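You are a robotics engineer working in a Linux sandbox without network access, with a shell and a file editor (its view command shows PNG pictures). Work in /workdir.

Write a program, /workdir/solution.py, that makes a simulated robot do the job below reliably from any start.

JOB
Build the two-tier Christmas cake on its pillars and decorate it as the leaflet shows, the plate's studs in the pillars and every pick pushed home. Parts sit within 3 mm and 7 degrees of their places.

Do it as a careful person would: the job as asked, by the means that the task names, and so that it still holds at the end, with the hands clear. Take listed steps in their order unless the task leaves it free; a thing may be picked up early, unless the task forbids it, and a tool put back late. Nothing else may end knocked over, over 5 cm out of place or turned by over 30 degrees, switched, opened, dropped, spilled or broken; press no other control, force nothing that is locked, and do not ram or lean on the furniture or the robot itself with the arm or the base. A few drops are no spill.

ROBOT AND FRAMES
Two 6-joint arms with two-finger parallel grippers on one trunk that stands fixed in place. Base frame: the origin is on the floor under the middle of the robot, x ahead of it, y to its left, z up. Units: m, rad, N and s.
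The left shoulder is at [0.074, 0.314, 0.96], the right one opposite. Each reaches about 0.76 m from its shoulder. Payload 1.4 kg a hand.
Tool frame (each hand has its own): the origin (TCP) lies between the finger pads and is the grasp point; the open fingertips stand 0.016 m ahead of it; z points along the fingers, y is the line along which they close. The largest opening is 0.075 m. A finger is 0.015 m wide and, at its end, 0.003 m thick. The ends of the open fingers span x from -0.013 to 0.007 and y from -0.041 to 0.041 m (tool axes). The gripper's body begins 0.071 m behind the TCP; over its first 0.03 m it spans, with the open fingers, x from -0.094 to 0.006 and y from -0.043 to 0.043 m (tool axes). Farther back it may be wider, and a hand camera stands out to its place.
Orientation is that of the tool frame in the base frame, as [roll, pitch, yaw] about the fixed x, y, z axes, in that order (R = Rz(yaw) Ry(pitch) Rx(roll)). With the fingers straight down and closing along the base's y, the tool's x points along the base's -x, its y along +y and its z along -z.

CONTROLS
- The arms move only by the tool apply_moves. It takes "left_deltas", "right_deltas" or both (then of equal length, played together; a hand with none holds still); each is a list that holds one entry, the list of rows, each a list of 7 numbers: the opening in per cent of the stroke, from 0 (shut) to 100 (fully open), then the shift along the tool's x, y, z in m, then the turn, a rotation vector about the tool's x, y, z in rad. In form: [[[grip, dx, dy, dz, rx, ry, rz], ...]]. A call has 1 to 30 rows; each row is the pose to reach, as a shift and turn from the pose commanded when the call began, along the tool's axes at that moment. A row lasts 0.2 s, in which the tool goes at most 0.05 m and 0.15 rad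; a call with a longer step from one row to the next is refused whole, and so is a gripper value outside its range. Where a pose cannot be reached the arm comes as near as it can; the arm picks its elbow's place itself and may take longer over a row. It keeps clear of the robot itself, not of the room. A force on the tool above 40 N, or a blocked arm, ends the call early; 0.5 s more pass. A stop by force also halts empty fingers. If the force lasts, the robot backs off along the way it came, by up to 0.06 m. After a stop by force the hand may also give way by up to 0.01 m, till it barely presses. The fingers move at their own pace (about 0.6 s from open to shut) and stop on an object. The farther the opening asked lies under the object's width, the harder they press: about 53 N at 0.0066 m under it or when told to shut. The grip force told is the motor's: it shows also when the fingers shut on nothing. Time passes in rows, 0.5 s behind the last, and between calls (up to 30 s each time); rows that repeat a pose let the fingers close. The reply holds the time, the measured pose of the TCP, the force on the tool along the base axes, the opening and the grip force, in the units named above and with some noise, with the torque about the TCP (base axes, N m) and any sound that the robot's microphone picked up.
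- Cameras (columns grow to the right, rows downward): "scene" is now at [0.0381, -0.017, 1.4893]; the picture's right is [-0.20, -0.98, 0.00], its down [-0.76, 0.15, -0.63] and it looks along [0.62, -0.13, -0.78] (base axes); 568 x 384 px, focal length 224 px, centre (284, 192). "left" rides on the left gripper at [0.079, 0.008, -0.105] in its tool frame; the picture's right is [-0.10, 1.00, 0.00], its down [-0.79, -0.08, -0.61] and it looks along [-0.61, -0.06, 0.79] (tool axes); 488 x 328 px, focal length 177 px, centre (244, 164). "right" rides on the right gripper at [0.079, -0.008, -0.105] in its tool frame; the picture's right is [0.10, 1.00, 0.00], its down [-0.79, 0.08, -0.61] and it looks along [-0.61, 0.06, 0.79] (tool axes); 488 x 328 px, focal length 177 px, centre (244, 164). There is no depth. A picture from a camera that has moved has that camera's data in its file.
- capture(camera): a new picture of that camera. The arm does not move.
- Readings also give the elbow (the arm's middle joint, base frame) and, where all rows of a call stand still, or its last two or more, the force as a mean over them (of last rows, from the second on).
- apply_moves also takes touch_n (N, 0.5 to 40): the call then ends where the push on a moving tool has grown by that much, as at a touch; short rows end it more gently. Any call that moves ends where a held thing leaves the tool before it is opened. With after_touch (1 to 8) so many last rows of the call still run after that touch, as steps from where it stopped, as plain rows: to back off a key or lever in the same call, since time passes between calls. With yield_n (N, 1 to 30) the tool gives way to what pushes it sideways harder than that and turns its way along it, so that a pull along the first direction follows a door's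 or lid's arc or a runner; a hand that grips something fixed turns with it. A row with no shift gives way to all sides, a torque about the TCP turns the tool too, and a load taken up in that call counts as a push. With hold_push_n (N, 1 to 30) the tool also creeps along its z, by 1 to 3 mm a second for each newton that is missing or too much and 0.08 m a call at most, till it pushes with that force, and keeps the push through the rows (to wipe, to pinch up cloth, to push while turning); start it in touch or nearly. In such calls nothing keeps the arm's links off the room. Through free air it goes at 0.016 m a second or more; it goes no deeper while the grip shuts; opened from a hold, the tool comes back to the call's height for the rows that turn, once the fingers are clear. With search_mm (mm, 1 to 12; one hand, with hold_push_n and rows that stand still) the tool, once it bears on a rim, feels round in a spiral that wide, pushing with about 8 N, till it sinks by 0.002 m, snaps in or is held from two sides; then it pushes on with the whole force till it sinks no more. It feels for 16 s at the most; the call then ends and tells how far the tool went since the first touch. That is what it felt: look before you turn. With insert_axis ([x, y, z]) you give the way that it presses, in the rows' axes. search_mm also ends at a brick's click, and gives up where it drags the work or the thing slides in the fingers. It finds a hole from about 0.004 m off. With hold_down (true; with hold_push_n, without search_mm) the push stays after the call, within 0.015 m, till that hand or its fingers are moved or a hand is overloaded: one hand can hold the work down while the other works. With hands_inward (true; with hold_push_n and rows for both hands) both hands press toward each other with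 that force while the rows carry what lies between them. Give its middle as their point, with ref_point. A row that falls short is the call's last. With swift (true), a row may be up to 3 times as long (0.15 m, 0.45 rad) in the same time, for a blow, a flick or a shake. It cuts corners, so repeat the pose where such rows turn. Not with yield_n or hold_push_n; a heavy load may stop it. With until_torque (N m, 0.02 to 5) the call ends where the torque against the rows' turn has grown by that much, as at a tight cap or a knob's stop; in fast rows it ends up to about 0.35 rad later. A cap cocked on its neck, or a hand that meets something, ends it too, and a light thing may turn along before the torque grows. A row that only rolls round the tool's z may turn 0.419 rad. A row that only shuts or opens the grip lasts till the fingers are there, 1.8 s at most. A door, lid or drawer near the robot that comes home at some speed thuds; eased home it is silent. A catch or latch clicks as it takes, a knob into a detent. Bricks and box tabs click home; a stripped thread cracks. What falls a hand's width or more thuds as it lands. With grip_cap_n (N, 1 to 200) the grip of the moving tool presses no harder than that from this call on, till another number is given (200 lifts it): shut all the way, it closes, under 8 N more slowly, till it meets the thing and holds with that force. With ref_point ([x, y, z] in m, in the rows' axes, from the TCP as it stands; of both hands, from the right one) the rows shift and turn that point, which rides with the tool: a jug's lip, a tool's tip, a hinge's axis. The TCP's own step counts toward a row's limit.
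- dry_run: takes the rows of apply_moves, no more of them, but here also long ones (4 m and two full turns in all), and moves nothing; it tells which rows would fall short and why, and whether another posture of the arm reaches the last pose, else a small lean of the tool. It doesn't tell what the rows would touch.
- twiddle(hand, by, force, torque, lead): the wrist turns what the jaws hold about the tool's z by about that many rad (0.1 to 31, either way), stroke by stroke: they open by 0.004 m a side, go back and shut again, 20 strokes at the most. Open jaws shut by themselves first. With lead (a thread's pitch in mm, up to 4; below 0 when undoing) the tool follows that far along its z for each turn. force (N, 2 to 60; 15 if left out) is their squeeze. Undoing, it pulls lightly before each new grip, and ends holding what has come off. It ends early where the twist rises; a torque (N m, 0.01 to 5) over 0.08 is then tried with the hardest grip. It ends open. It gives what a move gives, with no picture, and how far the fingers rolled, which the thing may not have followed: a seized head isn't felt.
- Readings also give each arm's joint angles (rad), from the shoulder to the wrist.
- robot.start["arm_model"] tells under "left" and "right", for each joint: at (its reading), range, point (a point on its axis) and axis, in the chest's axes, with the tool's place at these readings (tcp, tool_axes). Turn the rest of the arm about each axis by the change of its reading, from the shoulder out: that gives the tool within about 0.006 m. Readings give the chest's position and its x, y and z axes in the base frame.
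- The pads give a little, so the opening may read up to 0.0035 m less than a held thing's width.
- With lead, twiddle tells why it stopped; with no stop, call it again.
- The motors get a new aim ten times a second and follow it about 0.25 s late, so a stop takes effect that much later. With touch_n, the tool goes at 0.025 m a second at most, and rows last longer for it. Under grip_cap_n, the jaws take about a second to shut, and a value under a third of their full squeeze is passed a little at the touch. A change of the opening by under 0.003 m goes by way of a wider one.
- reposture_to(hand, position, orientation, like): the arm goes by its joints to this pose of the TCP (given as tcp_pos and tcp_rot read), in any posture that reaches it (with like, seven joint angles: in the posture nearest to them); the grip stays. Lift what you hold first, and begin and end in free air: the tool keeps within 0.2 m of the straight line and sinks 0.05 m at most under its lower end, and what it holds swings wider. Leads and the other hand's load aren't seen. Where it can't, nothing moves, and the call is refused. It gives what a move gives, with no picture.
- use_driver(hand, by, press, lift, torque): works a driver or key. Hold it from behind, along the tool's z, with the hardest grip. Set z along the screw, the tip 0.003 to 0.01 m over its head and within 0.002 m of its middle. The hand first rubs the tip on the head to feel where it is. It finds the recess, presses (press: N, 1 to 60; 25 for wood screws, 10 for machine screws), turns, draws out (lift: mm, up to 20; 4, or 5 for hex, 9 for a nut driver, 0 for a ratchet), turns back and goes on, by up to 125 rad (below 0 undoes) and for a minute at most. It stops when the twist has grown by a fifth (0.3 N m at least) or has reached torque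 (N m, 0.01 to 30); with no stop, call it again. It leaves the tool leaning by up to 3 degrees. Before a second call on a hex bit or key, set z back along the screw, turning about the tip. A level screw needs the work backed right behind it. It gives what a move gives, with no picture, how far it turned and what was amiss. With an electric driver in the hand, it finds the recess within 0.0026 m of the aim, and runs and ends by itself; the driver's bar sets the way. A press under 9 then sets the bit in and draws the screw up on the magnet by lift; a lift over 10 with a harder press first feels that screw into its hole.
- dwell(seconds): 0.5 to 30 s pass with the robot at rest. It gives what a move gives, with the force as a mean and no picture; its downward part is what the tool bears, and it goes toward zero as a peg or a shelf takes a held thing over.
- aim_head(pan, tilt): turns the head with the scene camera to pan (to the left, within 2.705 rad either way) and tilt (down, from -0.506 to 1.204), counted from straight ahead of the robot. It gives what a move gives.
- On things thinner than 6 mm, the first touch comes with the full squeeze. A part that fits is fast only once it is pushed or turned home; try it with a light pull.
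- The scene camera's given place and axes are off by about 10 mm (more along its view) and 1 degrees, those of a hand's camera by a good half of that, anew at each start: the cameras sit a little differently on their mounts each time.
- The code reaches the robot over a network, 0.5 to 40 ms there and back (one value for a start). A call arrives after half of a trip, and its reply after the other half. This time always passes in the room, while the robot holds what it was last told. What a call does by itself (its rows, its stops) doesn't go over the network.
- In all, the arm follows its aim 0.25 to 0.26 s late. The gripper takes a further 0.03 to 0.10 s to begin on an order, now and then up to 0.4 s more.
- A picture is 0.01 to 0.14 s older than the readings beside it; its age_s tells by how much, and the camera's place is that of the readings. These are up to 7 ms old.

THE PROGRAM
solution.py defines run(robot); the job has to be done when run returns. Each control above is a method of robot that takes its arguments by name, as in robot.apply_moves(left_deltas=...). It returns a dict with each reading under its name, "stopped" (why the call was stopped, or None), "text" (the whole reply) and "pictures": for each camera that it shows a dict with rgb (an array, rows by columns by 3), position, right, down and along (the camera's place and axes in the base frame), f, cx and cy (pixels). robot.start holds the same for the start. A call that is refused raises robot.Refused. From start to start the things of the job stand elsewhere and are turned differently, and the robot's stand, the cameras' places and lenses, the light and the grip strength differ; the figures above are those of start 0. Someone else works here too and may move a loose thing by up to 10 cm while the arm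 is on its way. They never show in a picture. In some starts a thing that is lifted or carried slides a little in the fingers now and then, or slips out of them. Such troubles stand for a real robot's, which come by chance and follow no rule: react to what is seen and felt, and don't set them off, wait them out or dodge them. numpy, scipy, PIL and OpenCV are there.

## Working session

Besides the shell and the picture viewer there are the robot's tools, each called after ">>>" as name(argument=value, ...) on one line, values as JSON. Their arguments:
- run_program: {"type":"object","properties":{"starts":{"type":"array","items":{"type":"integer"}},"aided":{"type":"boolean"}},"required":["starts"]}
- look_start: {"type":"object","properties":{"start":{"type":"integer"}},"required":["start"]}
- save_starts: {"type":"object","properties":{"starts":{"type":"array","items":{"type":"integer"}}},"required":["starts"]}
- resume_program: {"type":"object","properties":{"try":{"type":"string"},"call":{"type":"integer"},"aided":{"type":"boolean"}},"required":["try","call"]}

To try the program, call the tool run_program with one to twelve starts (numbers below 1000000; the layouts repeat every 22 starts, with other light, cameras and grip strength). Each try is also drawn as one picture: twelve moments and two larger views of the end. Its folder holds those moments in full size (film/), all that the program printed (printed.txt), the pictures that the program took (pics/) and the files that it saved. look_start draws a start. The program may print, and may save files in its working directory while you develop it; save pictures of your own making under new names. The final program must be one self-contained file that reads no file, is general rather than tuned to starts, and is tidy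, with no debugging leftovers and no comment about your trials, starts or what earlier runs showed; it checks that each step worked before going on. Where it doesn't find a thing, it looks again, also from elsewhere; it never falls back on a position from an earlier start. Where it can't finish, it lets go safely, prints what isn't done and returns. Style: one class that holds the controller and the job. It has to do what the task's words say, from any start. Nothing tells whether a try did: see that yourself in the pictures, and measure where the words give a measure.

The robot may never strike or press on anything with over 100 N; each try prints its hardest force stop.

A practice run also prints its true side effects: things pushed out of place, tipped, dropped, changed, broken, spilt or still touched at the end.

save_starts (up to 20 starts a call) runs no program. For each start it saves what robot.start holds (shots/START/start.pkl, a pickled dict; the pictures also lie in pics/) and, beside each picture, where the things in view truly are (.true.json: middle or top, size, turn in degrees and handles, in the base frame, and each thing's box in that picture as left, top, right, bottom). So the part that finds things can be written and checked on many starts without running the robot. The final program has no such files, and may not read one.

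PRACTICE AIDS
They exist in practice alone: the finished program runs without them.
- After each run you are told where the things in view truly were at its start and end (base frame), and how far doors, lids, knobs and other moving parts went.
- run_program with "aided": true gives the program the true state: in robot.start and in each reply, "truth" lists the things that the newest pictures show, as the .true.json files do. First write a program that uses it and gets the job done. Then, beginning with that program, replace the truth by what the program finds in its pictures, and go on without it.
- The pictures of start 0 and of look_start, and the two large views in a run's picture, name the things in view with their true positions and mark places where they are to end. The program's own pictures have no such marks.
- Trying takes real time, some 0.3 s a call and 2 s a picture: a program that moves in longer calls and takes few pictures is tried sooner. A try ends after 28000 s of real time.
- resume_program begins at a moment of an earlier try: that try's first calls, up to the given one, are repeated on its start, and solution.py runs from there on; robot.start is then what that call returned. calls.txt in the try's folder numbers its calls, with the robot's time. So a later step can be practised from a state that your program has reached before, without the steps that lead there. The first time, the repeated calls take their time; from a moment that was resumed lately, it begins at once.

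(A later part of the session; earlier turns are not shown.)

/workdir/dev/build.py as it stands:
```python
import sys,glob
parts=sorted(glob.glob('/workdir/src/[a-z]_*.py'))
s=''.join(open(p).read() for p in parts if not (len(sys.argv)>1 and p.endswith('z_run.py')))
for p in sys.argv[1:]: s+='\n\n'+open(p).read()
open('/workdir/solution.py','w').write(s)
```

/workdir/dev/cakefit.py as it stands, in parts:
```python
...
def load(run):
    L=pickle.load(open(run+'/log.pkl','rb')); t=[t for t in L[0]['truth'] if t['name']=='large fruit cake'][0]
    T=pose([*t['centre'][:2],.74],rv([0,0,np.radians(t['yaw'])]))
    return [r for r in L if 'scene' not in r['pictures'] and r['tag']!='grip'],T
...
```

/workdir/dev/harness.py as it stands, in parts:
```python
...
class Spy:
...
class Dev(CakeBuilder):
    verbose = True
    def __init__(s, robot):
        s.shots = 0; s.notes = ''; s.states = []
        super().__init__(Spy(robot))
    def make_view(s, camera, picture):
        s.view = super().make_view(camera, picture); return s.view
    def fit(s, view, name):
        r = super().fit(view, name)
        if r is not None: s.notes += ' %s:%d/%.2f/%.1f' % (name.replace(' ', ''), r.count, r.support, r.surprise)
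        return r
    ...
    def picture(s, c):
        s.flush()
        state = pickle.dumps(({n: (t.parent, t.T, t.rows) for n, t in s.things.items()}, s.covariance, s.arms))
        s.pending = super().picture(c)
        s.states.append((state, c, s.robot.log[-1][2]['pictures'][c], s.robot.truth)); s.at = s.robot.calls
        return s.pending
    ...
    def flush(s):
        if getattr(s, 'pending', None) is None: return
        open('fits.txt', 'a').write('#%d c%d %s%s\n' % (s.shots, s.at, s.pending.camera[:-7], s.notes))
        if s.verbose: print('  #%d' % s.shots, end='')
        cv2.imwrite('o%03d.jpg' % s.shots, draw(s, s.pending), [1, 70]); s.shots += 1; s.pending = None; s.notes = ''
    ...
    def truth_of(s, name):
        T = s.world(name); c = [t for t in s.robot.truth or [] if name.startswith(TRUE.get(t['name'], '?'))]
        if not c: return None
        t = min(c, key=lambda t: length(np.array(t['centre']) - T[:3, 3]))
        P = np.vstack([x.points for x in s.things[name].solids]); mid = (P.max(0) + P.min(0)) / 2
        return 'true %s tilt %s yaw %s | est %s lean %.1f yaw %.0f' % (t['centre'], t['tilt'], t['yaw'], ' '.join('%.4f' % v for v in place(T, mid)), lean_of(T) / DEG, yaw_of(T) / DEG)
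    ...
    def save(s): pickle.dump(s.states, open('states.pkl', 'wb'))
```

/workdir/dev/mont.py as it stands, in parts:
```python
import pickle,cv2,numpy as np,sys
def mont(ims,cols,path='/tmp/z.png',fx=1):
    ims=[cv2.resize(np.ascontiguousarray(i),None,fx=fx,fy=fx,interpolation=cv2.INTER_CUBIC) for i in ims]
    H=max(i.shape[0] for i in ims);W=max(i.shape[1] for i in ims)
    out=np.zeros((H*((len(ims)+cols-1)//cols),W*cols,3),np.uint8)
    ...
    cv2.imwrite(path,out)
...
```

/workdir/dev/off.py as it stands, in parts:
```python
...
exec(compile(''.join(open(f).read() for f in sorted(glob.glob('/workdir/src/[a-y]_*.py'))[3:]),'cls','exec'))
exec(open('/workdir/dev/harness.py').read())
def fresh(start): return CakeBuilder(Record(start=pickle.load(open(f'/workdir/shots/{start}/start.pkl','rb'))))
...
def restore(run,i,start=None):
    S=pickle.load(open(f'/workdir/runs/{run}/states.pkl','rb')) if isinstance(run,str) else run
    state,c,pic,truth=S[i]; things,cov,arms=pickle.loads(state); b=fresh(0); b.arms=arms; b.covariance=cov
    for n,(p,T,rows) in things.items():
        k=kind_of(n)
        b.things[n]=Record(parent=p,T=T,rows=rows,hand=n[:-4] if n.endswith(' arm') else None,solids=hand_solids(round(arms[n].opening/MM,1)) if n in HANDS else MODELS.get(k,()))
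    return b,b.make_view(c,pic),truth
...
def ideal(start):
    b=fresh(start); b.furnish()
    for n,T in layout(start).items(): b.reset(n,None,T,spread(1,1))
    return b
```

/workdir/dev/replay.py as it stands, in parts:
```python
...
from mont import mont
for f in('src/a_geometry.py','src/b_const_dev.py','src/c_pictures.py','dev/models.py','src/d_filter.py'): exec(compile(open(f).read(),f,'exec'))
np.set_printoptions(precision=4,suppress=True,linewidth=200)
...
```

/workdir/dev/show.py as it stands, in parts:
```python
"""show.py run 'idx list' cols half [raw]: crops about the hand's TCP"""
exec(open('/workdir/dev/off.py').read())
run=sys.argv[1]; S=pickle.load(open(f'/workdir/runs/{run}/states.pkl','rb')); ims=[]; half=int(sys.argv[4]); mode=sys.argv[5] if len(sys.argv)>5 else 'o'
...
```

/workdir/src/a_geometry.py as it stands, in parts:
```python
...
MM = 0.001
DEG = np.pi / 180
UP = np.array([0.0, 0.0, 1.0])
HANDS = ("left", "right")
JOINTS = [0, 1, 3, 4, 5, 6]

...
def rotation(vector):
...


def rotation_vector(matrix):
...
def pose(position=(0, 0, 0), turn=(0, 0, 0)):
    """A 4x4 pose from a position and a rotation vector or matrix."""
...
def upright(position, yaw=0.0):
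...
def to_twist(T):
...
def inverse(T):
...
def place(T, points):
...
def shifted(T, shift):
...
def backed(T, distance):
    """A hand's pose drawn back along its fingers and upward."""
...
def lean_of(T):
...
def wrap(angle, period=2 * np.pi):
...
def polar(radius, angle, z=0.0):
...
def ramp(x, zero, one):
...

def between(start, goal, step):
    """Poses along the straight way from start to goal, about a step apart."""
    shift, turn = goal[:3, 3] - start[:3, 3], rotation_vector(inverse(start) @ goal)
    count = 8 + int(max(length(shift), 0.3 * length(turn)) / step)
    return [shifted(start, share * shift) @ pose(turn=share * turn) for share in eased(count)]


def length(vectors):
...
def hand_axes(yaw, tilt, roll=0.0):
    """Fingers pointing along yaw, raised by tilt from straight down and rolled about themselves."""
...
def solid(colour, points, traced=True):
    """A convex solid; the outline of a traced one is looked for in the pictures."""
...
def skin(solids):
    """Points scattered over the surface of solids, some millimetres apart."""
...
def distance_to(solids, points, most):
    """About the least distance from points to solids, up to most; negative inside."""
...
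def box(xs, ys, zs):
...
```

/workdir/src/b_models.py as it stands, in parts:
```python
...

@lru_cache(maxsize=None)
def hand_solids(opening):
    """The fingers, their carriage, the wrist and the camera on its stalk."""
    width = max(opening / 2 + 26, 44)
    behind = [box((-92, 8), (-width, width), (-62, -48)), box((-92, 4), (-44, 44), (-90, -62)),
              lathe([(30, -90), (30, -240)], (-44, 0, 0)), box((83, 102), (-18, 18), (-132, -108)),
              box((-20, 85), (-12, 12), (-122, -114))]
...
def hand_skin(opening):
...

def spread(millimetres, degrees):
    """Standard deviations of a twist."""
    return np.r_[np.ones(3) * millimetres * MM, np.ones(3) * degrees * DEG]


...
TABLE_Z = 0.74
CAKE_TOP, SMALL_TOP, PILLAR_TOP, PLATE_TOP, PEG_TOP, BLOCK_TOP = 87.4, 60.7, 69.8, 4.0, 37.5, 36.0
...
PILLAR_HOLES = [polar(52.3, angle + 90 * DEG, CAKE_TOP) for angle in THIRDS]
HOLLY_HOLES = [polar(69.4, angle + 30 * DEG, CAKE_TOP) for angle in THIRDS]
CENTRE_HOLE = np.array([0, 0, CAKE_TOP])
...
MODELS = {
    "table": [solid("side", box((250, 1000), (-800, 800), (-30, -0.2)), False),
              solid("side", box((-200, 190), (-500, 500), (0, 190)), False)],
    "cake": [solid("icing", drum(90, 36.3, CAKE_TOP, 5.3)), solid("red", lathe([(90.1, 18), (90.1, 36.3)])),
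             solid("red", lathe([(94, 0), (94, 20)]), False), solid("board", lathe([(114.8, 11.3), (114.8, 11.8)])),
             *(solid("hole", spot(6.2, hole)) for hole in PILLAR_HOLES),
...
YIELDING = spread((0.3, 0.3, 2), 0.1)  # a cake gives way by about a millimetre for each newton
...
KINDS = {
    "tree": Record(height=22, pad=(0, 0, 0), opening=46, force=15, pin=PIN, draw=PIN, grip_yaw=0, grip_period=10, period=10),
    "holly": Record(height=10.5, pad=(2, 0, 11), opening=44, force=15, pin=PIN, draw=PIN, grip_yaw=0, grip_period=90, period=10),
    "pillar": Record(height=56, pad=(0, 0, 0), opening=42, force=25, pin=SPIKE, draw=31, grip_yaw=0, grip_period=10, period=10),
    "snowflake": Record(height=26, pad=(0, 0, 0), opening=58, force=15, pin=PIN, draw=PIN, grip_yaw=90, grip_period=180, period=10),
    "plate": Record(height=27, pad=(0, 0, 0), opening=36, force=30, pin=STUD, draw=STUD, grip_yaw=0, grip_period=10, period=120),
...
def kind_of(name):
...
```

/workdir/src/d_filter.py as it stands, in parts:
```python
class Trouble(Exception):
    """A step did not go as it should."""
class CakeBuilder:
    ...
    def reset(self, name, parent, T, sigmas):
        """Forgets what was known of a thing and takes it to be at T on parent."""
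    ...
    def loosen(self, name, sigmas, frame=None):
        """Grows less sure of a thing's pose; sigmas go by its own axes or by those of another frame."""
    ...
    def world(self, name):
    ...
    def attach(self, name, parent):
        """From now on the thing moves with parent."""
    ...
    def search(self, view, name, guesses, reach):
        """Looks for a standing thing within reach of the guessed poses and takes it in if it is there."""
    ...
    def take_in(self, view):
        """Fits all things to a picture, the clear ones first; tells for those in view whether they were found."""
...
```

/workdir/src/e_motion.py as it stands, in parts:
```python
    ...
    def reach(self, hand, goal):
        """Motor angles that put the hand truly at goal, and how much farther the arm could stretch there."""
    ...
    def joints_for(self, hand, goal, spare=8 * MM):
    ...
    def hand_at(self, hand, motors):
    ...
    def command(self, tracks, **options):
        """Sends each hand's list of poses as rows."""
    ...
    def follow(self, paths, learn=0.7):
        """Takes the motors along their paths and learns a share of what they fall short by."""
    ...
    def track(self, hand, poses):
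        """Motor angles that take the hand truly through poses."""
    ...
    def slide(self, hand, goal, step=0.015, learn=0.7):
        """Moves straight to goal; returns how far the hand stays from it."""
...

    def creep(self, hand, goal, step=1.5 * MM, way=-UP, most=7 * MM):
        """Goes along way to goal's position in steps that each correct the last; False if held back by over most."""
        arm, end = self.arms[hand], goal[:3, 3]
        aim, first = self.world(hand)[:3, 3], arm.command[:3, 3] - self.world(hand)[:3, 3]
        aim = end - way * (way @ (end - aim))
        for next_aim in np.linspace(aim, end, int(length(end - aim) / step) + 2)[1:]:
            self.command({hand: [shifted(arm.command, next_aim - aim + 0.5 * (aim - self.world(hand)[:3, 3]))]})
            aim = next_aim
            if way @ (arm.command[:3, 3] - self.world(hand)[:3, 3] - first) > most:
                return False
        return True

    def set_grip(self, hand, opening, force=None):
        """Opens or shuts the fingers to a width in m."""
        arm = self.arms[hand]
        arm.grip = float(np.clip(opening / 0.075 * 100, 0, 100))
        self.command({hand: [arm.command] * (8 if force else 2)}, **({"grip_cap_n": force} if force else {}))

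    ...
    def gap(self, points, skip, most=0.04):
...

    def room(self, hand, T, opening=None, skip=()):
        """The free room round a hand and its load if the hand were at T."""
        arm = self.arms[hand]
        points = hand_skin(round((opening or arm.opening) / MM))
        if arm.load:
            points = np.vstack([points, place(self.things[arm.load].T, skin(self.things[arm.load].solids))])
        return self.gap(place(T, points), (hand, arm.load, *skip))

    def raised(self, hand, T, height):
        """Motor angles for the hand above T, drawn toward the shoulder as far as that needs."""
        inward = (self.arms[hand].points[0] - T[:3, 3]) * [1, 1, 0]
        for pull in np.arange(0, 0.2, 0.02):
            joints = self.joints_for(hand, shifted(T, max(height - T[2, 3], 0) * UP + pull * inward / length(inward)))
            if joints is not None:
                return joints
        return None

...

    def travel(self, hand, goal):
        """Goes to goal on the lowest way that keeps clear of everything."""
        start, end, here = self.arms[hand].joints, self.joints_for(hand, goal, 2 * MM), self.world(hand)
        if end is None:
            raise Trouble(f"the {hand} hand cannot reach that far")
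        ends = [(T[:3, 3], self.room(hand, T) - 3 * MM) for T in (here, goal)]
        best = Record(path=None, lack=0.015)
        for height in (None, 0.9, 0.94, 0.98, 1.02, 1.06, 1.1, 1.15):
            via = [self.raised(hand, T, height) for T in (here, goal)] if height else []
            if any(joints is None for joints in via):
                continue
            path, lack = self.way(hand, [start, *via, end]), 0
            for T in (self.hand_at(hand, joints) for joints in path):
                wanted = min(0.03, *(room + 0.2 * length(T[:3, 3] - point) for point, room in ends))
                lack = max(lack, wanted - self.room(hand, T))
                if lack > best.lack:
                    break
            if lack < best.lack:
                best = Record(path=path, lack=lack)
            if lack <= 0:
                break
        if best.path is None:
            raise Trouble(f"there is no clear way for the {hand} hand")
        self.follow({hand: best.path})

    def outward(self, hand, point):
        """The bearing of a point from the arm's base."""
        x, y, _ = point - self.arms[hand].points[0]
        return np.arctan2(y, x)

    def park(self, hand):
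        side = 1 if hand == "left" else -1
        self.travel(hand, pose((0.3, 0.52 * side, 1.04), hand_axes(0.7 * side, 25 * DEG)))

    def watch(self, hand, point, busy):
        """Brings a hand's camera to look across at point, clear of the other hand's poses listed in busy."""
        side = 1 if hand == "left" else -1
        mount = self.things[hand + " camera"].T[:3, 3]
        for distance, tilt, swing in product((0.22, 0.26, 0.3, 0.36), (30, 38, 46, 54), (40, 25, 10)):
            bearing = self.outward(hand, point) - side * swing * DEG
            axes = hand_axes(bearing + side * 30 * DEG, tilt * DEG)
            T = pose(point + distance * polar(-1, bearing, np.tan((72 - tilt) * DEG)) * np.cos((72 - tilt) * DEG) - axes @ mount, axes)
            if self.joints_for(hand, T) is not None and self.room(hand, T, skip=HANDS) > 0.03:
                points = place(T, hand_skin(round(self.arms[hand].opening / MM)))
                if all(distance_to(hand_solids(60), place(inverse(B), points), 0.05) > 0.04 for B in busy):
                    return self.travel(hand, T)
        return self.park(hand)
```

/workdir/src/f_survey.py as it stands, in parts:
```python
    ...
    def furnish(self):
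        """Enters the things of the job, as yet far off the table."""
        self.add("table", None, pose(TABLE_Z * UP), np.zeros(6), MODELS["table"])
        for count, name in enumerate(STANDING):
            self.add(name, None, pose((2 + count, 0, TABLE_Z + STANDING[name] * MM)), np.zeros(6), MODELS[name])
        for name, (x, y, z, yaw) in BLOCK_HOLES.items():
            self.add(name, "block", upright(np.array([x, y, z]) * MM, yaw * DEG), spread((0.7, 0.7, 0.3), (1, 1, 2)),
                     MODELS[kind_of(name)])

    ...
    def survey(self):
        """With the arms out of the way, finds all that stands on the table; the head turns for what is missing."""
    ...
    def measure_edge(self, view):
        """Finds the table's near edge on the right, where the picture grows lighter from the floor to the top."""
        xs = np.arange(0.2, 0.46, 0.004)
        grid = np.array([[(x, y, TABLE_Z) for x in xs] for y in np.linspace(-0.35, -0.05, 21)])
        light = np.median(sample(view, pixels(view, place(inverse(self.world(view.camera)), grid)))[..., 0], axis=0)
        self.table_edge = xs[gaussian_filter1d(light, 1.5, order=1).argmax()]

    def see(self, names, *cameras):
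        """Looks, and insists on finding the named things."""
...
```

```bash
cd /workdir && python3 - <<'E'
p='src/b_models.py'; s=open(p).read()
s=s.replace('''    "table": [solid("side", box((250, 1000), (-800, 800), (-30, -0.2)), False),
              solid("side", box((-200, 190), (-500, 500), (0, 190)), False)],
''','')
s=s.replace('''def spread(millimetres''','''def furniture(edge):
    """The table from its near edge on, and the robot's own stand."""
    return [solid("side", box((edge / MM, 1000), (-800, 800), (-30, -0.2)), False),
            solid("side", box((-200, 190), (-500, 500), (0, 190)), False)]


def spread(millimetres''')
s=s.replace("grip_yaw=0, grip_period=90","grip_yaw=30, grip_period=60")
open(p,'w').write(s)
p='src/f_survey.py'; s=open(p).read()
s=s.replace('MODELS["table"]','furniture(0.25)')
s=s.replace('''argmax()]
''','''argmax()]
        self.things["table"].solids = furniture(self.table_edge - 0.02)
''')
open(p,'w').write(s)

p='src/e_motion.py'; s=open(p).read()
old=s[s.index('    def creep'):s.index('    def set_grip')]
new='''    def creep(self, goals, step=1.5 * MM, way=-UP, most=7 * MM, point=(0, 0, 0)):
        """Takes a point of each hand along way to its goal in steps that each correct the last.

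        False if a hand is held back by more than most.
        """
        def lead(hand):
            return way @ (self.arms[hand].command - self.world(hand))[:3, 3]

        first = {hand: lead(hand) for hand in goals}
        left = np.mean([way @ (place(goal, point) - place(self.world(hand), point)) for hand, goal in goals.items()])
        marks = np.linspace(left, 0, int(abs(left) / step) + 2)
        for mark, next_mark in zip(marks, marks[1:]):
            rows = {}
            for hand, goal in goals.items():
                here, sent = self.world(hand), self.arms[hand].command
                miss = place(goal, point) - mark * way - place(here, point)
                axes = rotation(0.3 * rotation_vector(goal @ inverse(here))) @ sent[:3, :3]
                rows[hand] = [pose(place(sent, point) + (mark - next_mark) * way + 0.5 * miss - axes @ point, axes)]
            self.command(rows)
            if any(lead(hand) - first[hand] > most for hand in goals):
                return False
        return True

'''
s=s.replace(old,new)
old=s[s.index('    def travel'):s.index('    def outward')]
new='''    def route(self, hand, goal, skip):
        """Motor angles along the lowest way to goal that keeps clear of everything, or None."""
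        start, end, here = self.arms[hand].joints, self.joints_for(hand, goal, 2 * MM), self.world(hand)
        if end is None:
            raise Trouble(f"the {hand} hand cannot reach that far")
        ends = [(T[:3, 3], self.room(hand, T, skip=skip) - 3 * MM) for T in (here, goal)]
        best = Record(path=None, lack=0.015)
        for height in (None, 0.9, 0.94, 0.98, 1.02, 1.06, 1.1, 1.15):
            via = [self.raised(hand, T, height) for T in (here, goal)] if height else []
            if any(joints is None for joints in via):
                continue
            path, lack = self.way(hand, [start, *via, end]), 0
            for T in (self.hand_at(hand, joints) for joints in path):
                wanted = min(0.03, *(room + 0.2 * length(T[:3, 3] - point) for point, room in ends))
                lack = max(lack, wanted - self.room(hand, T, skip=skip))
                if lack > best.lack:
                    break
            if lack < best.lack:
                best = Record(path=path, lack=lack)
            if lack <= 0:
                break
        return best.path

    def apart(self, hand, T, other_pose):
        """The room between a hand at T and the other hand at other_pose."""
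        return distance_to(hand_solids(60), place(inverse(other_pose) @ T, self.hand_points(hand)), 0.06)

    def travel(self, hand, goal, first=True):
        """Goes to goal on a clear way; a hand that goes first has the other one make room for it."""
        other = OTHER[hand]
        path = self.route(hand, goal, HANDS if first else ())
        if path is None:
            raise Trouble(f"there is no clear way for the {hand} hand")
        if first and min(self.apart(hand, self.hand_at(hand, joints), self.world(other)) for joints in path) < 0.04:
            self.park(other)
        self.follow({hand: path})

'''
s=s.replace(old,new)
old=s[s.index('    def room'):s.index('    def raised')]
new='''    def hand_points(self, hand, opening=None):
        arm = self.arms[hand]
        points = hand_skin(round((opening or arm.opening) / MM))
        if arm.load:
            return np.vstack([points, place(self.things[arm.load].T, part_skin(kind_of(arm.load)))])
        return points

    def room(self, hand, T, opening=None, skip=()):
        """The free room round a hand and its load if the hand were at T."""
        return self.gap(place(T, self.hand_points(hand, opening)), (hand, self.arms[hand].load, *skip))

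'''
s=s.replace(old,new)
old=s[s.index('    def park'):]
new='''    def park(self, hand):
        side = SIDE[hand]
        T = pose((0.3, 0.52 * side, 1.04), hand_axes(0.7 * side, 25 * DEG))
        if length((T - self.world(hand))[:3, 3]) > 0.04:
            self.travel(hand, T, False)

    def watch(self, hand, point, busy=()):
        """Brings a hand's camera to look across at point, clear of the other hand's poses listed in busy."""
        side, mount = SIDE[hand], self.things[hand + " camera"].T[:3, 3]
        for distance, tilt, swing in product((0.22, 0.26, 0.3, 0.36), (30, 38, 46, 54), (40, 25, 10)):
            bearing, rise = self.outward(hand, point) - side * swing * DEG, (72 - tilt) * DEG
            axes = hand_axes(bearing + side * 30 * DEG, tilt * DEG)
            T = pose(point + distance * polar(-np.cos(rise), bearing, np.sin(rise)) - axes @ mount, axes)
            if (self.joints_for(hand, T) is not None and self.room(hand, T) > 0.03
                    and all(self.apart(hand, T, B) > 0.045 for B in busy)):
                return self.travel(hand, T, False)
        return self.park(hand)
'''
s=s.replace(old,new)
open(p,'w').write(s)

p='src/a_geometry.py'; s=open(p).read()
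s=s.replace('''JOINTS = [''','''OTHER = {"left": "right", "right": "left"}
SIDE = {"left": 1, "right": -1}
JOINTS = [''')
open(p,'w').write(s)
p='src/b_models.py'; s=open(p).read()
s+='''

@lru_cache(maxsize=None)
def part_skin(kind):
    return skin(MODELS[kind])
'''
open(p,'w').write(s)
p='dev/off.py'; s=open(p).read()
s=s.replace("else MODELS.get(k,())","else furniture(.33) if n=='table' else MODELS.get(k,())")
s=s.replace("    b=fresh(start); b.furnish()\n","    b=fresh(start); b.furnish(); b.table_edge=.35; b.things['table'].solids=furniture(.33)\n")
open(p,'w').write(s)
E
cat > src/g_job.py <<'E'

    # ------------------------------------------------------------ parts that one hand takes

    def hardship(self, hand, T, rise, opening, skip):
        """What it costs that the hand at T, and rise above it, is short of room or of reach."""
        spare = min(self.reach(hand, shifted(T, z * UP))[1] for z in (0, rise))
        if spare < 4 * MM:
            return np.inf
        points = hand_skin(round(opening / MM))
        room = min(self.gap(place(backed(T, back), points), (*skip, *HANDS)) for back in (0, 0.02, 0.04))
        return np.inf if room < MM else 40 * max(0.01 - room, 0) + 40 * max(0.02 - spare, 0)

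    def askew(self, hand, T):
        """How far the hand's camera side is turned from facing the arm's base."""
        x, y, _ = T[:3, 1]
        return abs(wrap(np.arctan2(-x, y) - self.outward(hand, T[:3, 3])))

    def grasps(self, name):
        """The ways to hold a part: hand, grasp (in the part's frame) and cost."""
        kind, thing = KINDS[kind_of(name)], self.things[name]
        if thing.parent in HANDS:
            return [(thing.parent, inverse(thing.T), 0.0)]
        found = []
        for hand, tilt, turn in product(HANDS, np.arange(15, 71, 5) * DEG, range(kind.grip_yaw, 360, kind.grip_period)):
            axes = hand_axes(turn * DEG, tilt)
            grasp = pose(kind.height * MM * UP - axes @ np.array(kind.pad) * MM, axes)
            askew = self.askew(hand, self.world(name) @ grasp)
            if askew < 65 * DEG:
                found.append((hand, grasp, tilt + 0.7 * askew ** 2))
        return found

    def plan(self, names, carrier, seat):
        """The best part, hand, grasp and turn of the seat for filling a seat on carrier."""
        kind, base, options, known = KINDS[kind_of(names[0])], self.world(carrier), [], {}
        seats = [seat @ pose(turn=spin * DEG * UP) for spin in range(0, 360, kind.period)]
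        for name in names:
            for (hand, grasp, cost), turned_seat in product(self.grasps(name), seats):
                askew = self.askew(hand, base @ turned_seat @ grasp)
                if askew < 65 * DEG:
                    options.append(Record(name=name, hand=hand, grasp=grasp, carrier=carrier, seat=turned_seat,
                                          cost=cost + 0.7 * askew ** 2))
        best = Record(cost=np.inf)
        for option in sorted(options, key=lambda option: option.cost):
            ends = [(self.world(option.name), kind.draw + 15), (base @ option.seat, kind.pin + 20)]
            for T, rise in ends[self.things[option.name].parent in HANDS:]:
                if option.cost < best.cost:
                    key = option.hand, (T @ option.grasp).round(4).tobytes()
                    if key not in known:
                        known[key] = self.hardship(option.hand, T @ option.grasp, rise * MM, kind.opening * MM, [option.name])
                    option.cost += known[key]
            best = min(best, option, key=lambda option: option.cost)
        if best.cost == np.inf:
            raise Trouble(f"no hand can take the {kind_of(names[0])} to its place")
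        return best

    def pick(self, plan):
        name, hand, kind = plan.name, plan.hand, KINDS[kind_of(plan.name)]

        def goal(back):
            return backed(self.world(name) @ plan.grasp, back)

        if self.world(name)[1, 3] * SIDE[hand] < 0:
            self.park(OTHER[hand])
        self.set_grip(hand, kind.opening * MM)
        self.travel(hand, goal(0.07))
        for back in (0.035, 0.015):
            self.see([name], hand)
            self.slide(hand, goal(back))
        way = (goal(0) - goal(1))[:3, 3]
        self.see([name], hand)
        if not self.creep({hand: goal(0)}, 2.5 * MM, way / length(way)):
            raise Trouble(f"the fingers do not get round the {name}")
        self.see([name], hand)
        self.say('at grasp', to_twist(inverse(goal(0)) @ self.world(hand)) * [1e3, 1e3, 1e3, 57, 57, 57])
        self.set_grip(hand, 0, kind.force)
        self.loosen(name, spread(0.7, (1.5, 1.5, 5)))
        self.attach(name, hand)
        self.arms[hand].load = name
        self.look(hand)
        self.slide(hand, shifted(self.world(hand), (kind.draw + 15) * MM * UP), 0.006)
        self.slacken(hand, 1)
        self.look(hand)
        self.say('in hand', self.arms[hand].opening * 1e3, to_twist(plan.grasp @ self.things[name].T) * [1e3, 1e3, 1e3, 57, 57, 57], self.truth_of(name))

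    def slacken(self, hand, amount):
        """Allows for the load having slid or swung between the pads."""
        self.loosen(self.arms[hand].load, amount * spread((1, 0.2, 1), (0.7, 2.5, 0.7)), self.world(hand))

    def insert(self, plan):
        name, hand, kind, carrier = plan.name, plan.hand, KINDS[kind_of(plan.name)], plan.carrier
        other, end = OTHER[hand], -kind.pin * MM * UP

        def goal(height):
            """The hand's pose with the end of the pin at height over the hole."""
            return self.world(carrier) @ plan.seat @ pose(height * MM * UP - end) @ inverse(self.things[name].T)

        def lower(height, step, most):
            return self.creep({hand: goal(height)}, step, most=most, point=place(self.things[name].T, end))

        def look():
            """Where the end of the pin is seen to be, from the mouth of the hole."""
            self.slacken(hand, 0.3)
            self.see([name, carrier], hand, other)
            T = inverse(self.world(carrier) @ plan.seat) @ self.world(name)
            self.say('tip', place(T, end) * 1e3, 'lean', rotation_vector(T) / DEG, self.reading[hand + '_force'], self.truth_of(name))
            return place(T, end)

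        self.travel(hand, goal(20))
        self.watch(other, place(self.world(carrier) @ plan.seat, 0.02 * UP), [goal(-kind.pin), goal(20)])
        self.slacken(hand, 1)
        for _ in range(4):
            look()
            self.slide(hand, goal(14))
            look()
            lower(6, 1.5 * MM, 7 * MM)
            look()
            lower(-5, 1.5 * MM, 12 * MM)
            self.loosen(carrier, YIELDING)
            x, y, z = look()
            if z < -2.5 * MM or np.hypot(x, y) < 1.3 * MM:
                break
            self.slide(hand, goal(20))
            self.loosen(carrier, YIELDING)
        else:
            raise Trouble(f"the {name} does not find its hole")
        for _ in range(4):
            self.say('in', lower(-kind.pin - 1, 3 * MM, 14 * MM))
            self.loosen(carrier, YIELDING)
            if look()[2] < (0.8 - kind.pin) * MM:
                break
        self.attach(name, carrier)
        self.arms[hand].load = None
        self.set_grip(hand, kind.opening * MM)
        self.slide(hand, backed(self.world(hand), 0.04))
        self.loosen(name, spread(0.7, 1.5))
        self.loosen(carrier, YIELDING)
        self.look(hand, other)
        self.tell(name, to_twist(inverse(plan.seat) @ self.things[name].T) * [1e3, 1e3, 1e3, 57, 57, 57], self.truth_of(name))

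    def fill(self, kind, carrier, seat):
        """Puts one of the loose parts of a kind into a seat."""
        names = [name for name, thing in self.things.items() if kind_of(name) == kind and thing.parent != carrier]
        plan = self.plan(names, carrier, seat)
        self.tell(plan.name, plan.hand, 'tilt %.0f cost %.2f' % (180 - lean_of(plan.grasp) / DEG, plan.cost), self.reading['time'])
        self.pick(plan)
        self.insert(plan)
E
cat > src/h_small.py <<'E'

    # ------------------------------------------------------------ the small cake, which is too wide for one hand

    @staticmethod
    def pinch(hand, tilt, gap=0.0):
        """A shut hand's pose, in the small cake's frame, with the back of a finger against the cake's side."""
        side = SIDE[hand]
        axes = hand_axes(0, tilt) @ rotation([side * 11 * DEG, 0, 0])
        return pose([0, side * (0.045 + gap), 0.034] - axes @ [0, -side * 0.0062, 0], axes)

    def stance(self, point, rise, tilt):
        """The cost and yaw of the best way for both hands to stand about the small cake at point."""
        def cost(yaw):
            return 0.5 * yaw ** 2 + sum(self.hardship(hand, upright(point, yaw) @ self.pinch(hand, tilt, 0.012), rise,
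                                                      2 * MM, ["small cake"]) for hand in HANDS)

        return min((cost(yaw), yaw) for yaw in np.arange(-48, 25, 8) * DEG)

    def plan_lift(self):
        """The hands' tilt and yaws for the carry, and the place on the table from which it can be done."""
        here, seat = self.world("small cake")[:3, 3], place(self.world("plate"), PLATE_TOP * MM * UP)
        rise = (PEG_TOP - PLATE_TOP + 18) * MM
        _, tilt, last = min((tilt + cost, tilt, yaw) for tilt in np.arange(52, 71, 3) * DEG
                            for cost, yaw in [self.stance(seat, rise, tilt)])
        grid = [np.array([self.table_edge + x, y, TABLE_Z]) for x in (0.08, 0.11, 0.14) for y in np.arange(-0.32, -0.09, 0.03)]
        options = []
        for point in [here, *grid]:
            dragged = point is not here
            if not dragged or self.gap(np.linspace(here, point, 12)[2:] + 0.012 * UP, ("small cake", "table", *HANDS), 0.09) > 0.07:
                cost, first = self.stance(point, seat[2] + rise - TABLE_Z, tilt)
                options.append(Record(cost=cost + dragged * (0.3 + length(point - here)), dragged=dragged, point=point,
                                      tilt=tilt, first=first, last=last))
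        best = min(options, key=lambda option: option.cost)
        if best.cost == np.inf:
            raise Trouble("the hands cannot take the small cake to its place")
        return best

    def drag(self, goal):
        """Hooks the right hand's fingers behind the small cake and draws it over the table."""
        name, hand, arm = "small cake", "right", self.arms["right"]

        def hook(point, out, up, tilt):
            x, y, _ = self.world(name)[:3, 3] - goal
            yaw = np.arctan2(y, x)
            axes = hand_axes(yaw, tilt)
            return pose(point + polar(0.0415 + out, yaw, 0.059 + up) - axes @ [0.007, 0, -0.012], axes)

        def steepest(point, up):
            for tilt in np.arange(10, 72, 3) * DEG:
                if self.joints_for(hand, hook(point, 0.008, up, tilt), 0.012) is not None:
                    return tilt
            raise Trouble("the small cake is out of reach")

        start = self.world(name)[:3, 3]
        tilt = steepest(start, 0.035)
        self.set_grip(hand, 0.05)
        self.travel(hand, hook(start, -0.04, 0.07, tilt))
        self.see([name], hand)
        start = self.world(name)[:3, 3]
        self.slide(hand, hook(start, 0.008, 0.035, tilt))
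        self.slide(hand, hook(start, 0.006, 0, tilt))
        for point in np.linspace(start, goal, int(length(goal - start) / 0.07) + 2)[1:]:
            arm.push = 2 * (goal - start) / length(goal - start) - 2 * ramp(tilt, 35 * DEG, 55 * DEG) * UP
            tilt = max(steepest(point, 0), tilt - 15 * DEG)
            self.say('lag', tilt / DEG, self.slide(hand, hook(point, 0, 0, tilt), learn=0) * 1e3, self.reading['right_force'])
        arm.push = np.zeros(3)
        self.slide(hand, hook(goal, 0.012, 0.005, tilt))
        self.slide(hand, hook(goal, 0.012, 0.07, tilt))
        self.reset(name, None, pose(goal), spread((12, 12, 0.2), 0.05))
        self.watch(hand, goal)
        self.see([name], hand)
        self.tell('dragged', goal * 1e3, self.truth_of(name))

    def carry(self, plan, T, gap=0.0, squeeze=0.0, weight=0.0):
        """Moves both hands together to their places about the small cake at T."""
        goals = {hand: T @ self.pinch(hand, plan.tilt, gap) for hand in HANDS}
        count = max(len(between(self.world(hand), goal, 0.015)) for hand, goal in goals.items())
        for hand, arm in self.arms.items():
            arm.push = T[:3, :3] @ [0, -SIDE[hand] * squeeze, weight / 2]
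        paths = {hand: self.track(hand, between(self.world(hand), goal, count=count)) for hand, goal in goals.items()}
        self.follow(paths, 0.0 if squeeze else 0.7)
        self.say('carry', T[:3, 3] * 1e3, gap, squeeze, *[((goals[h] - self.world(h))[:3, 3] * 1e3, self.reading[h + '_force']) for h in HANDS])

    def stack(self):
        """Takes the small cake between the backs of both hands and lowers it over the plate's peg."""
        name = "small cake"
        plan = self.plan_lift()
        self.tell('plan', plan.dragged, plan.point * 1e3, plan.tilt / DEG, plan.first / DEG, plan.last / DEG, plan.cost, self.reading['time'])
        if plan.dragged:
            self.drag(plan.point)
            plan = self.plan_lift()
            self.tell('plan', plan.dragged, plan.point * 1e3, plan.tilt / DEG, plan.first / DEG, plan.last / DEG, plan.cost, self.reading['time'])
            if plan.dragged:
                raise Trouble("the small cake has not come along")

        def source(height=0.0):
            return upright(self.world(name)[:3, 3] * [1, 1, 0] + (TABLE_Z + height) * UP, plan.first)

        def target(height):
            return upright(place(self.world("plate"), (PLATE_TOP + height) * MM * UP), plan.last)

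        for hand in HANDS[::-1]:
            self.set_grip(hand, 2 * MM)
            self.travel(hand, source(0.08) @ self.pinch(hand, plan.tilt, 0.025), False)
            self.see([name], hand)
        self.carry(plan, source(), 0.018)
        self.see([name], *HANDS)
        self.carry(plan, source(), 0.01)
        self.carry(plan, source(), 0, 6)
        start = source()
        self.reset(name, "right", inverse(self.world("right")) @ start, spread(4, 3))
        self.carry(plan, shifted(start, 0.03 * UP), 0, 6, 3)
        self.loosen(name, spread(4, 3))
        self.look(*HANDS)
        self.say(self.truth_of(name))
        self.carry(plan, upright([*start[:2, 3], target(55)[2, 3]], plan.first), 0, 6, 3)
        self.loosen(name, spread(3, 2))
        self.look(*HANDS)
        self.say(self.truth_of(name))
        self.carry(plan, target(55), 0, 6, 3)
        for _ in range(3):
            self.loosen(name, spread(2, 2))
            self.look(*HANDS)
            self.say('over peg', to_twist(inverse(target(0)) @ self.world(name)) * [1e3, 1e3, 1e3, 57, 57, 57], self.truth_of(name), self.truth_of('plate'))
            height = (44, 39, 25)[_]
            shift = (target(height) - self.world(name))[:3, 3]
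            self.creep({hand: shifted(self.world(hand), shift) for hand in HANDS})
        for _ in range(2):
            self.loosen(name, spread(2, 2))
            self.look(*HANDS)
            self.say('on peg', to_twist(inverse(target(0)) @ self.world(name)) * [1e3, 1e3, 1e3, 57, 57, 57], self.truth_of(name))
            shift = (target(0) - self.world(name))[:3, 3]
            self.creep({hand: shifted(self.world(hand), shift) for hand in HANDS}, 3 * MM)
        self.attach(name, "plate")
        self.carry(plan, target(4), 0.02)
        self.carry(plan, shifted(target(30), polar(-0.05, plan.last)), 0.03)
        self.loosen(name, spread(2, 2))
        self.look(*HANDS)
        self.tell('released', to_twist(inverse(target(0)) @ self.world(name)) * [1e3, 1e3, 1e3, 57, 57, 57], self.truth_of(name))
        for hand in HANDS:
            self.park(hand)
E
python3 - <<'E'
p='/workdir/src/a_geometry.py'; s=open(p).read()
s=s.replace('''def between(start, goal, step):
    """Poses along the straight way from start to goal, about a step apart."""''','''def between(start, goal, step=0.015, count=None):
    """Poses along the straight way from start to goal, about a step apart unless their count is given."""''')
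s=s.replace("    count = 8 + int(","    count = count or 8 + int(")
open(p,'w').write(s)
p='/workdir/dev/harness.py'; s=open(p).read()
s=s.replace("    verbose = True\n","    verbose = False\n")
s+='''    def say(s, *a): open('log.txt', 'a').write('#%d c%d ' % (s.shots, s.robot.calls) + ' '.join('%.1f' % x if isinstance(x, float) else str(x) for x in a) + '\\n')
    def tell(s, *a): s.say('==', *a); print('#%d c%d' % (s.shots, s.robot.calls), *('%.1f' % x if isinstance(x, float) else x for x in a), flush=True)
'''
open(p,'w').write(s)
E
cat > /tmp/plans2.py <<'E'
exec(open('/workdir/dev/off.py').read())
for s in eval(sys.argv[1]):
    b=ideal(s); t0=time.time()
    for i,h in enumerate(PILLAR_HOLES): b.reset('pillar %d'%(i+1),'cake',pose(h*MM),spread(1,1))
    b.reset('plate','cake',pose((CAKE_TOP+PILLAR_TOP)*MM*UP),spread(1,1))
    try:
        p=b.plan_lift(); print(s,b.world('small cake')[:2,3]*1e3,p.dragged,p.point*1e3,p.tilt/DEG,p.first/DEG,p.last/DEG,round(p.cost,2),'%.0fs'%(time.time()-t0),flush=True)
    except Trouble as e: print(s,e)
E
(timeout 560 python3 /tmp/plans2.py 'range(11)' > /tmp/p1.txt 2>&1 &  timeout 560 python3 /tmp/plans2.py 'range(11,22)' > /tmp/p2.txt 2>&1; wait); cat /tmp/p1.txt /tmp/p2.txt
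```

```text
0 [585.0 -183.0] True [490.0 -170.0 740.0] 52.0 0.0 0.0 0.4 7s
1 [633.0 -276.0] True [430.0 -230.0 740.0] 52.0 0.0 0.0 0.51 5s
2 [717.0 -264.0] True [490.0 -200.0 740.0] 52.0 -8.0 0.0 0.55 5s
3 [671.0 -292.0] True [430.0 -230.0 740.0] 52.0 0.0 0.0 0.55 5s
4 [679.0 -271.0] True [430.0 -230.0 740.0] 52.0 0.0 0.0 0.55 5s
5 [627.0 -300.0] True [430.0 -230.0 740.0] 52.0 0.0 0.0 0.51 5s
6 [660.0 -263.0] True [460.0 -200.0 740.0] 52.0 0.0 0.0 0.51 5s
7 [679.0 -235.0] True [460.0 -200.0 740.0] 52.0 0.0 0.0 0.52 6s
8 [632.0 -303.0] True [430.0 -230.0 740.0] 52.0 0.0 0.0 0.51 4s
9 [664.0 -270.0] True [430.0 -230.0 740.0] 52.0 0.0 0.0 0.54 5s
10 [640.0 -240.0] True [490.0 -200.0 740.0] 52.0 -8.0 0.0 0.46 7s
11 [674.0 -285.0] True [430.0 -230.0 740.0] 52.0 0.0 0.0 0.55 5s
12 [603.0 -243.0] True [490.0 -200.0 740.0] 52.0 -8.0 0.0 0.43 6s
13 [661.0 -222.0] True [490.0 -170.0 740.0] 52.0 0.0 0.0 0.48 7s
14 [476.0 -247.0] True [430.0 -230.0 740.0] 52.0 0.0 0.0 0.35 6s
15 [693.0 -277.0] True [460.0 -200.0 740.0] 52.0 0.0 0.0 0.55 5s
16 [698.0 -271.0] True [430.0 -230.0 740.0] 52.0 0.0 0.0 0.57 5s
17 [647.0 -292.0] True [430.0 -230.0 740.0] 52.0 0.0 0.0 0.53 5s
18 [650.0 -253.0] True [490.0 -200.0 740.0] 52.0 -8.0 0.0 0.48 6s
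19 [698.0 -244.0] True [460.0 -200.0 740.0] 52.0 0.0 0.0 0.54 6s
20 [532.0 -236.0] True [490.0 -200.0 740.0] 52.0 -8.0 0.0 0.37 7s
21 [687.0 -287.0] True [460.0 -200.0 740.0] 52.0 0.0 0.0 0.54 5s
```

```bash
cd /workdir && cat > /tmp/a.py <<'E'
exec(open('/workdir/dev/off.py').read())
b=ideal(6)
for i,h in enumerate(PILLAR_HOLES): b.reset('pillar %d'%(i+1),'cake',pose(h*MM),spread(1,1))
b.reset('plate','cake',pose((CAKE_TOP+PILLAR_TOP)*MM*UP),spread(1,1))
seat=place(b.world("plate"), PLATE_TOP * MM * UP); print(seat*1e3)
for t in (46,52,58,64):
    print(t,b.stance(seat,.0515,t*DEG),[ (b.reach(h,upright(seat+.0515*UP)@b.pinch(h,t*DEG,.012))[1]*1e3,(upright(seat+.0515*UP)@b.pinch(h,t*DEG,.012))[:3,3]*1e3) for h in HANDS])
E
python3 /tmp/a.py
```

```text
[617.0 -50.0 901.2]
46 (np.float64(0.609513516497784), np.float64(0.13962634015954636)) [(np.float64(2.8607782441922858), array([617.9, 13.1, 985.9])), (np.float64(39.471681558186425), array([617.9, -113.1, 985.9]))]
52 (np.float64(0.0), np.float64(0.0)) [(np.float64(24.783181016056755), array([617.9, 13.1, 986.0])), (np.float64(62.6850727932795), array([617.9, -113.1, 986.0]))]
58 (np.float64(0.0), np.float64(0.0)) [(np.float64(46.04410859077429), array([618.0, 13.1, 986.1])), (np.float64(85.1962718268014), array([618.0, -113.1, 986.1]))]
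64 (np.float64(0.0), np.float64(0.0)) [(np.float64(66.24900568994951), array([618.1, 13.1, 986.2])), (np.float64(106.61686447765601), array([618.1, -113.1, 986.2]))]
```

```bash
cd /workdir && python3 - <<'E'
p='/workdir/src/h_small.py'; s=open(p).read()
old=s[s.index("        plan = self.plan_lift()\n"):s.index("        def source")]
new='''        for _ in range(3):
            plan = self.plan_lift()
            self.tell('plan', plan.dragged, plan.point * 1e3, plan.tilt / DEG, plan.first / DEG, plan.last / DEG, plan.cost, self.reading['time'])
            if not plan.dragged:
                break
            self.drag(plan.point)
        else:
            raise Trouble("the small cake does not come within reach")

'''
s=s.replace(old,new)
open(p,'w').write(s)
p='/workdir/dev/harness.py'; s=open(p).read()
s+='''    def checkpoint(s, tag):
        s.flush(); d = {k: v for k, v in vars(s).items() if k not in ('robot', 'states', 'view', 'pending')}
        pickle.dump((s.robot.calls, d), open('ck_%s.pkl' % tag, 'wb')); s.say('checkpoint', tag)


def resumed(robot, blob):
    import base64, zlib
    calls, d = pickle.loads(zlib.decompress(base64.b85decode(blob)))
    b = Dev.__new__(Dev); vars(b).update(d); b.robot = Spy(robot); b.robot.calls = calls; b.states = []; b.shots = 0
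    for n, t in b.things.items():
        if kind_of(n) in MODELS: t.solids = MODELS[kind_of(n)]
    return b
'''
open(p,'w').write(s)
E
cat > dev/blob.py <<'E'
"""blob.py run tag -> /tmp/blob.py; prints the call to resume from"""
import sys,pickle,zlib,base64
calls,d=pickle.load(open(f'/workdir/runs/{sys.argv[1]}/ck_{sys.argv[2]}.pkl','rb'))
for n,t in d['things'].items():
    if n not in ('left','right','table') and t.solids: t.solids=()
d['reading']={k:v for k,v in d['reading'].items() if k!='pictures'}
open('/tmp/blob.py','w').write('BLOB=%r\n'%base64.b85encode(zlib.compress(pickle.dumps((calls,d))))); print('call',calls)
E
cat > /tmp/t6.py <<'E'
def run(robot):
    b = Dev(robot)
    try:
        b.furnish(); b.survey()
        for h in HANDS[::-1]:
            b.watch(h, place(b.world('cake'), CENTRE_HOLE * MM)); b.see(['cake'], h)
        for kind, holes in (('tree', [CENTRE_HOLE]), ('holly', HOLLY_HOLES), ('pillar', PILLAR_HOLES), ('plate', [(CAKE_TOP + PILLAR_TOP) * UP])):
            b.checkpoint(kind)
            if kind == 'plate':
                b.watch('right', b.world('plate')[:3, 3]); v = b.picture('right'); b.take_in(v)
                b.tell('plate search', b.search(v, 'plate', [b.world('plate')], .01), b.truth_of('plate'))
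            for hole in sorted(holes, key=lambda h: -length(place(b.world('cake'), h * MM) - b.arms['left'].points[0])):
                b.fill(kind, 'cake', pose(hole * MM))
        b.checkpoint('small')
        b.stack()
        b.checkpoint('flake')
        b.fill('snowflake', 'small cake', pose(SMALL_TOP * MM * UP))
        for h in HANDS: b.park(h)
    except Trouble as e:
        b.tell('TROUBLE', e, b.reading['time']); b.look('left', 'right', 'scene')
    finally:
        b.flush(); b.save()
E
python3 dev/build.py dev/harness.py /tmp/t6.py
```

```text
(no output)
```

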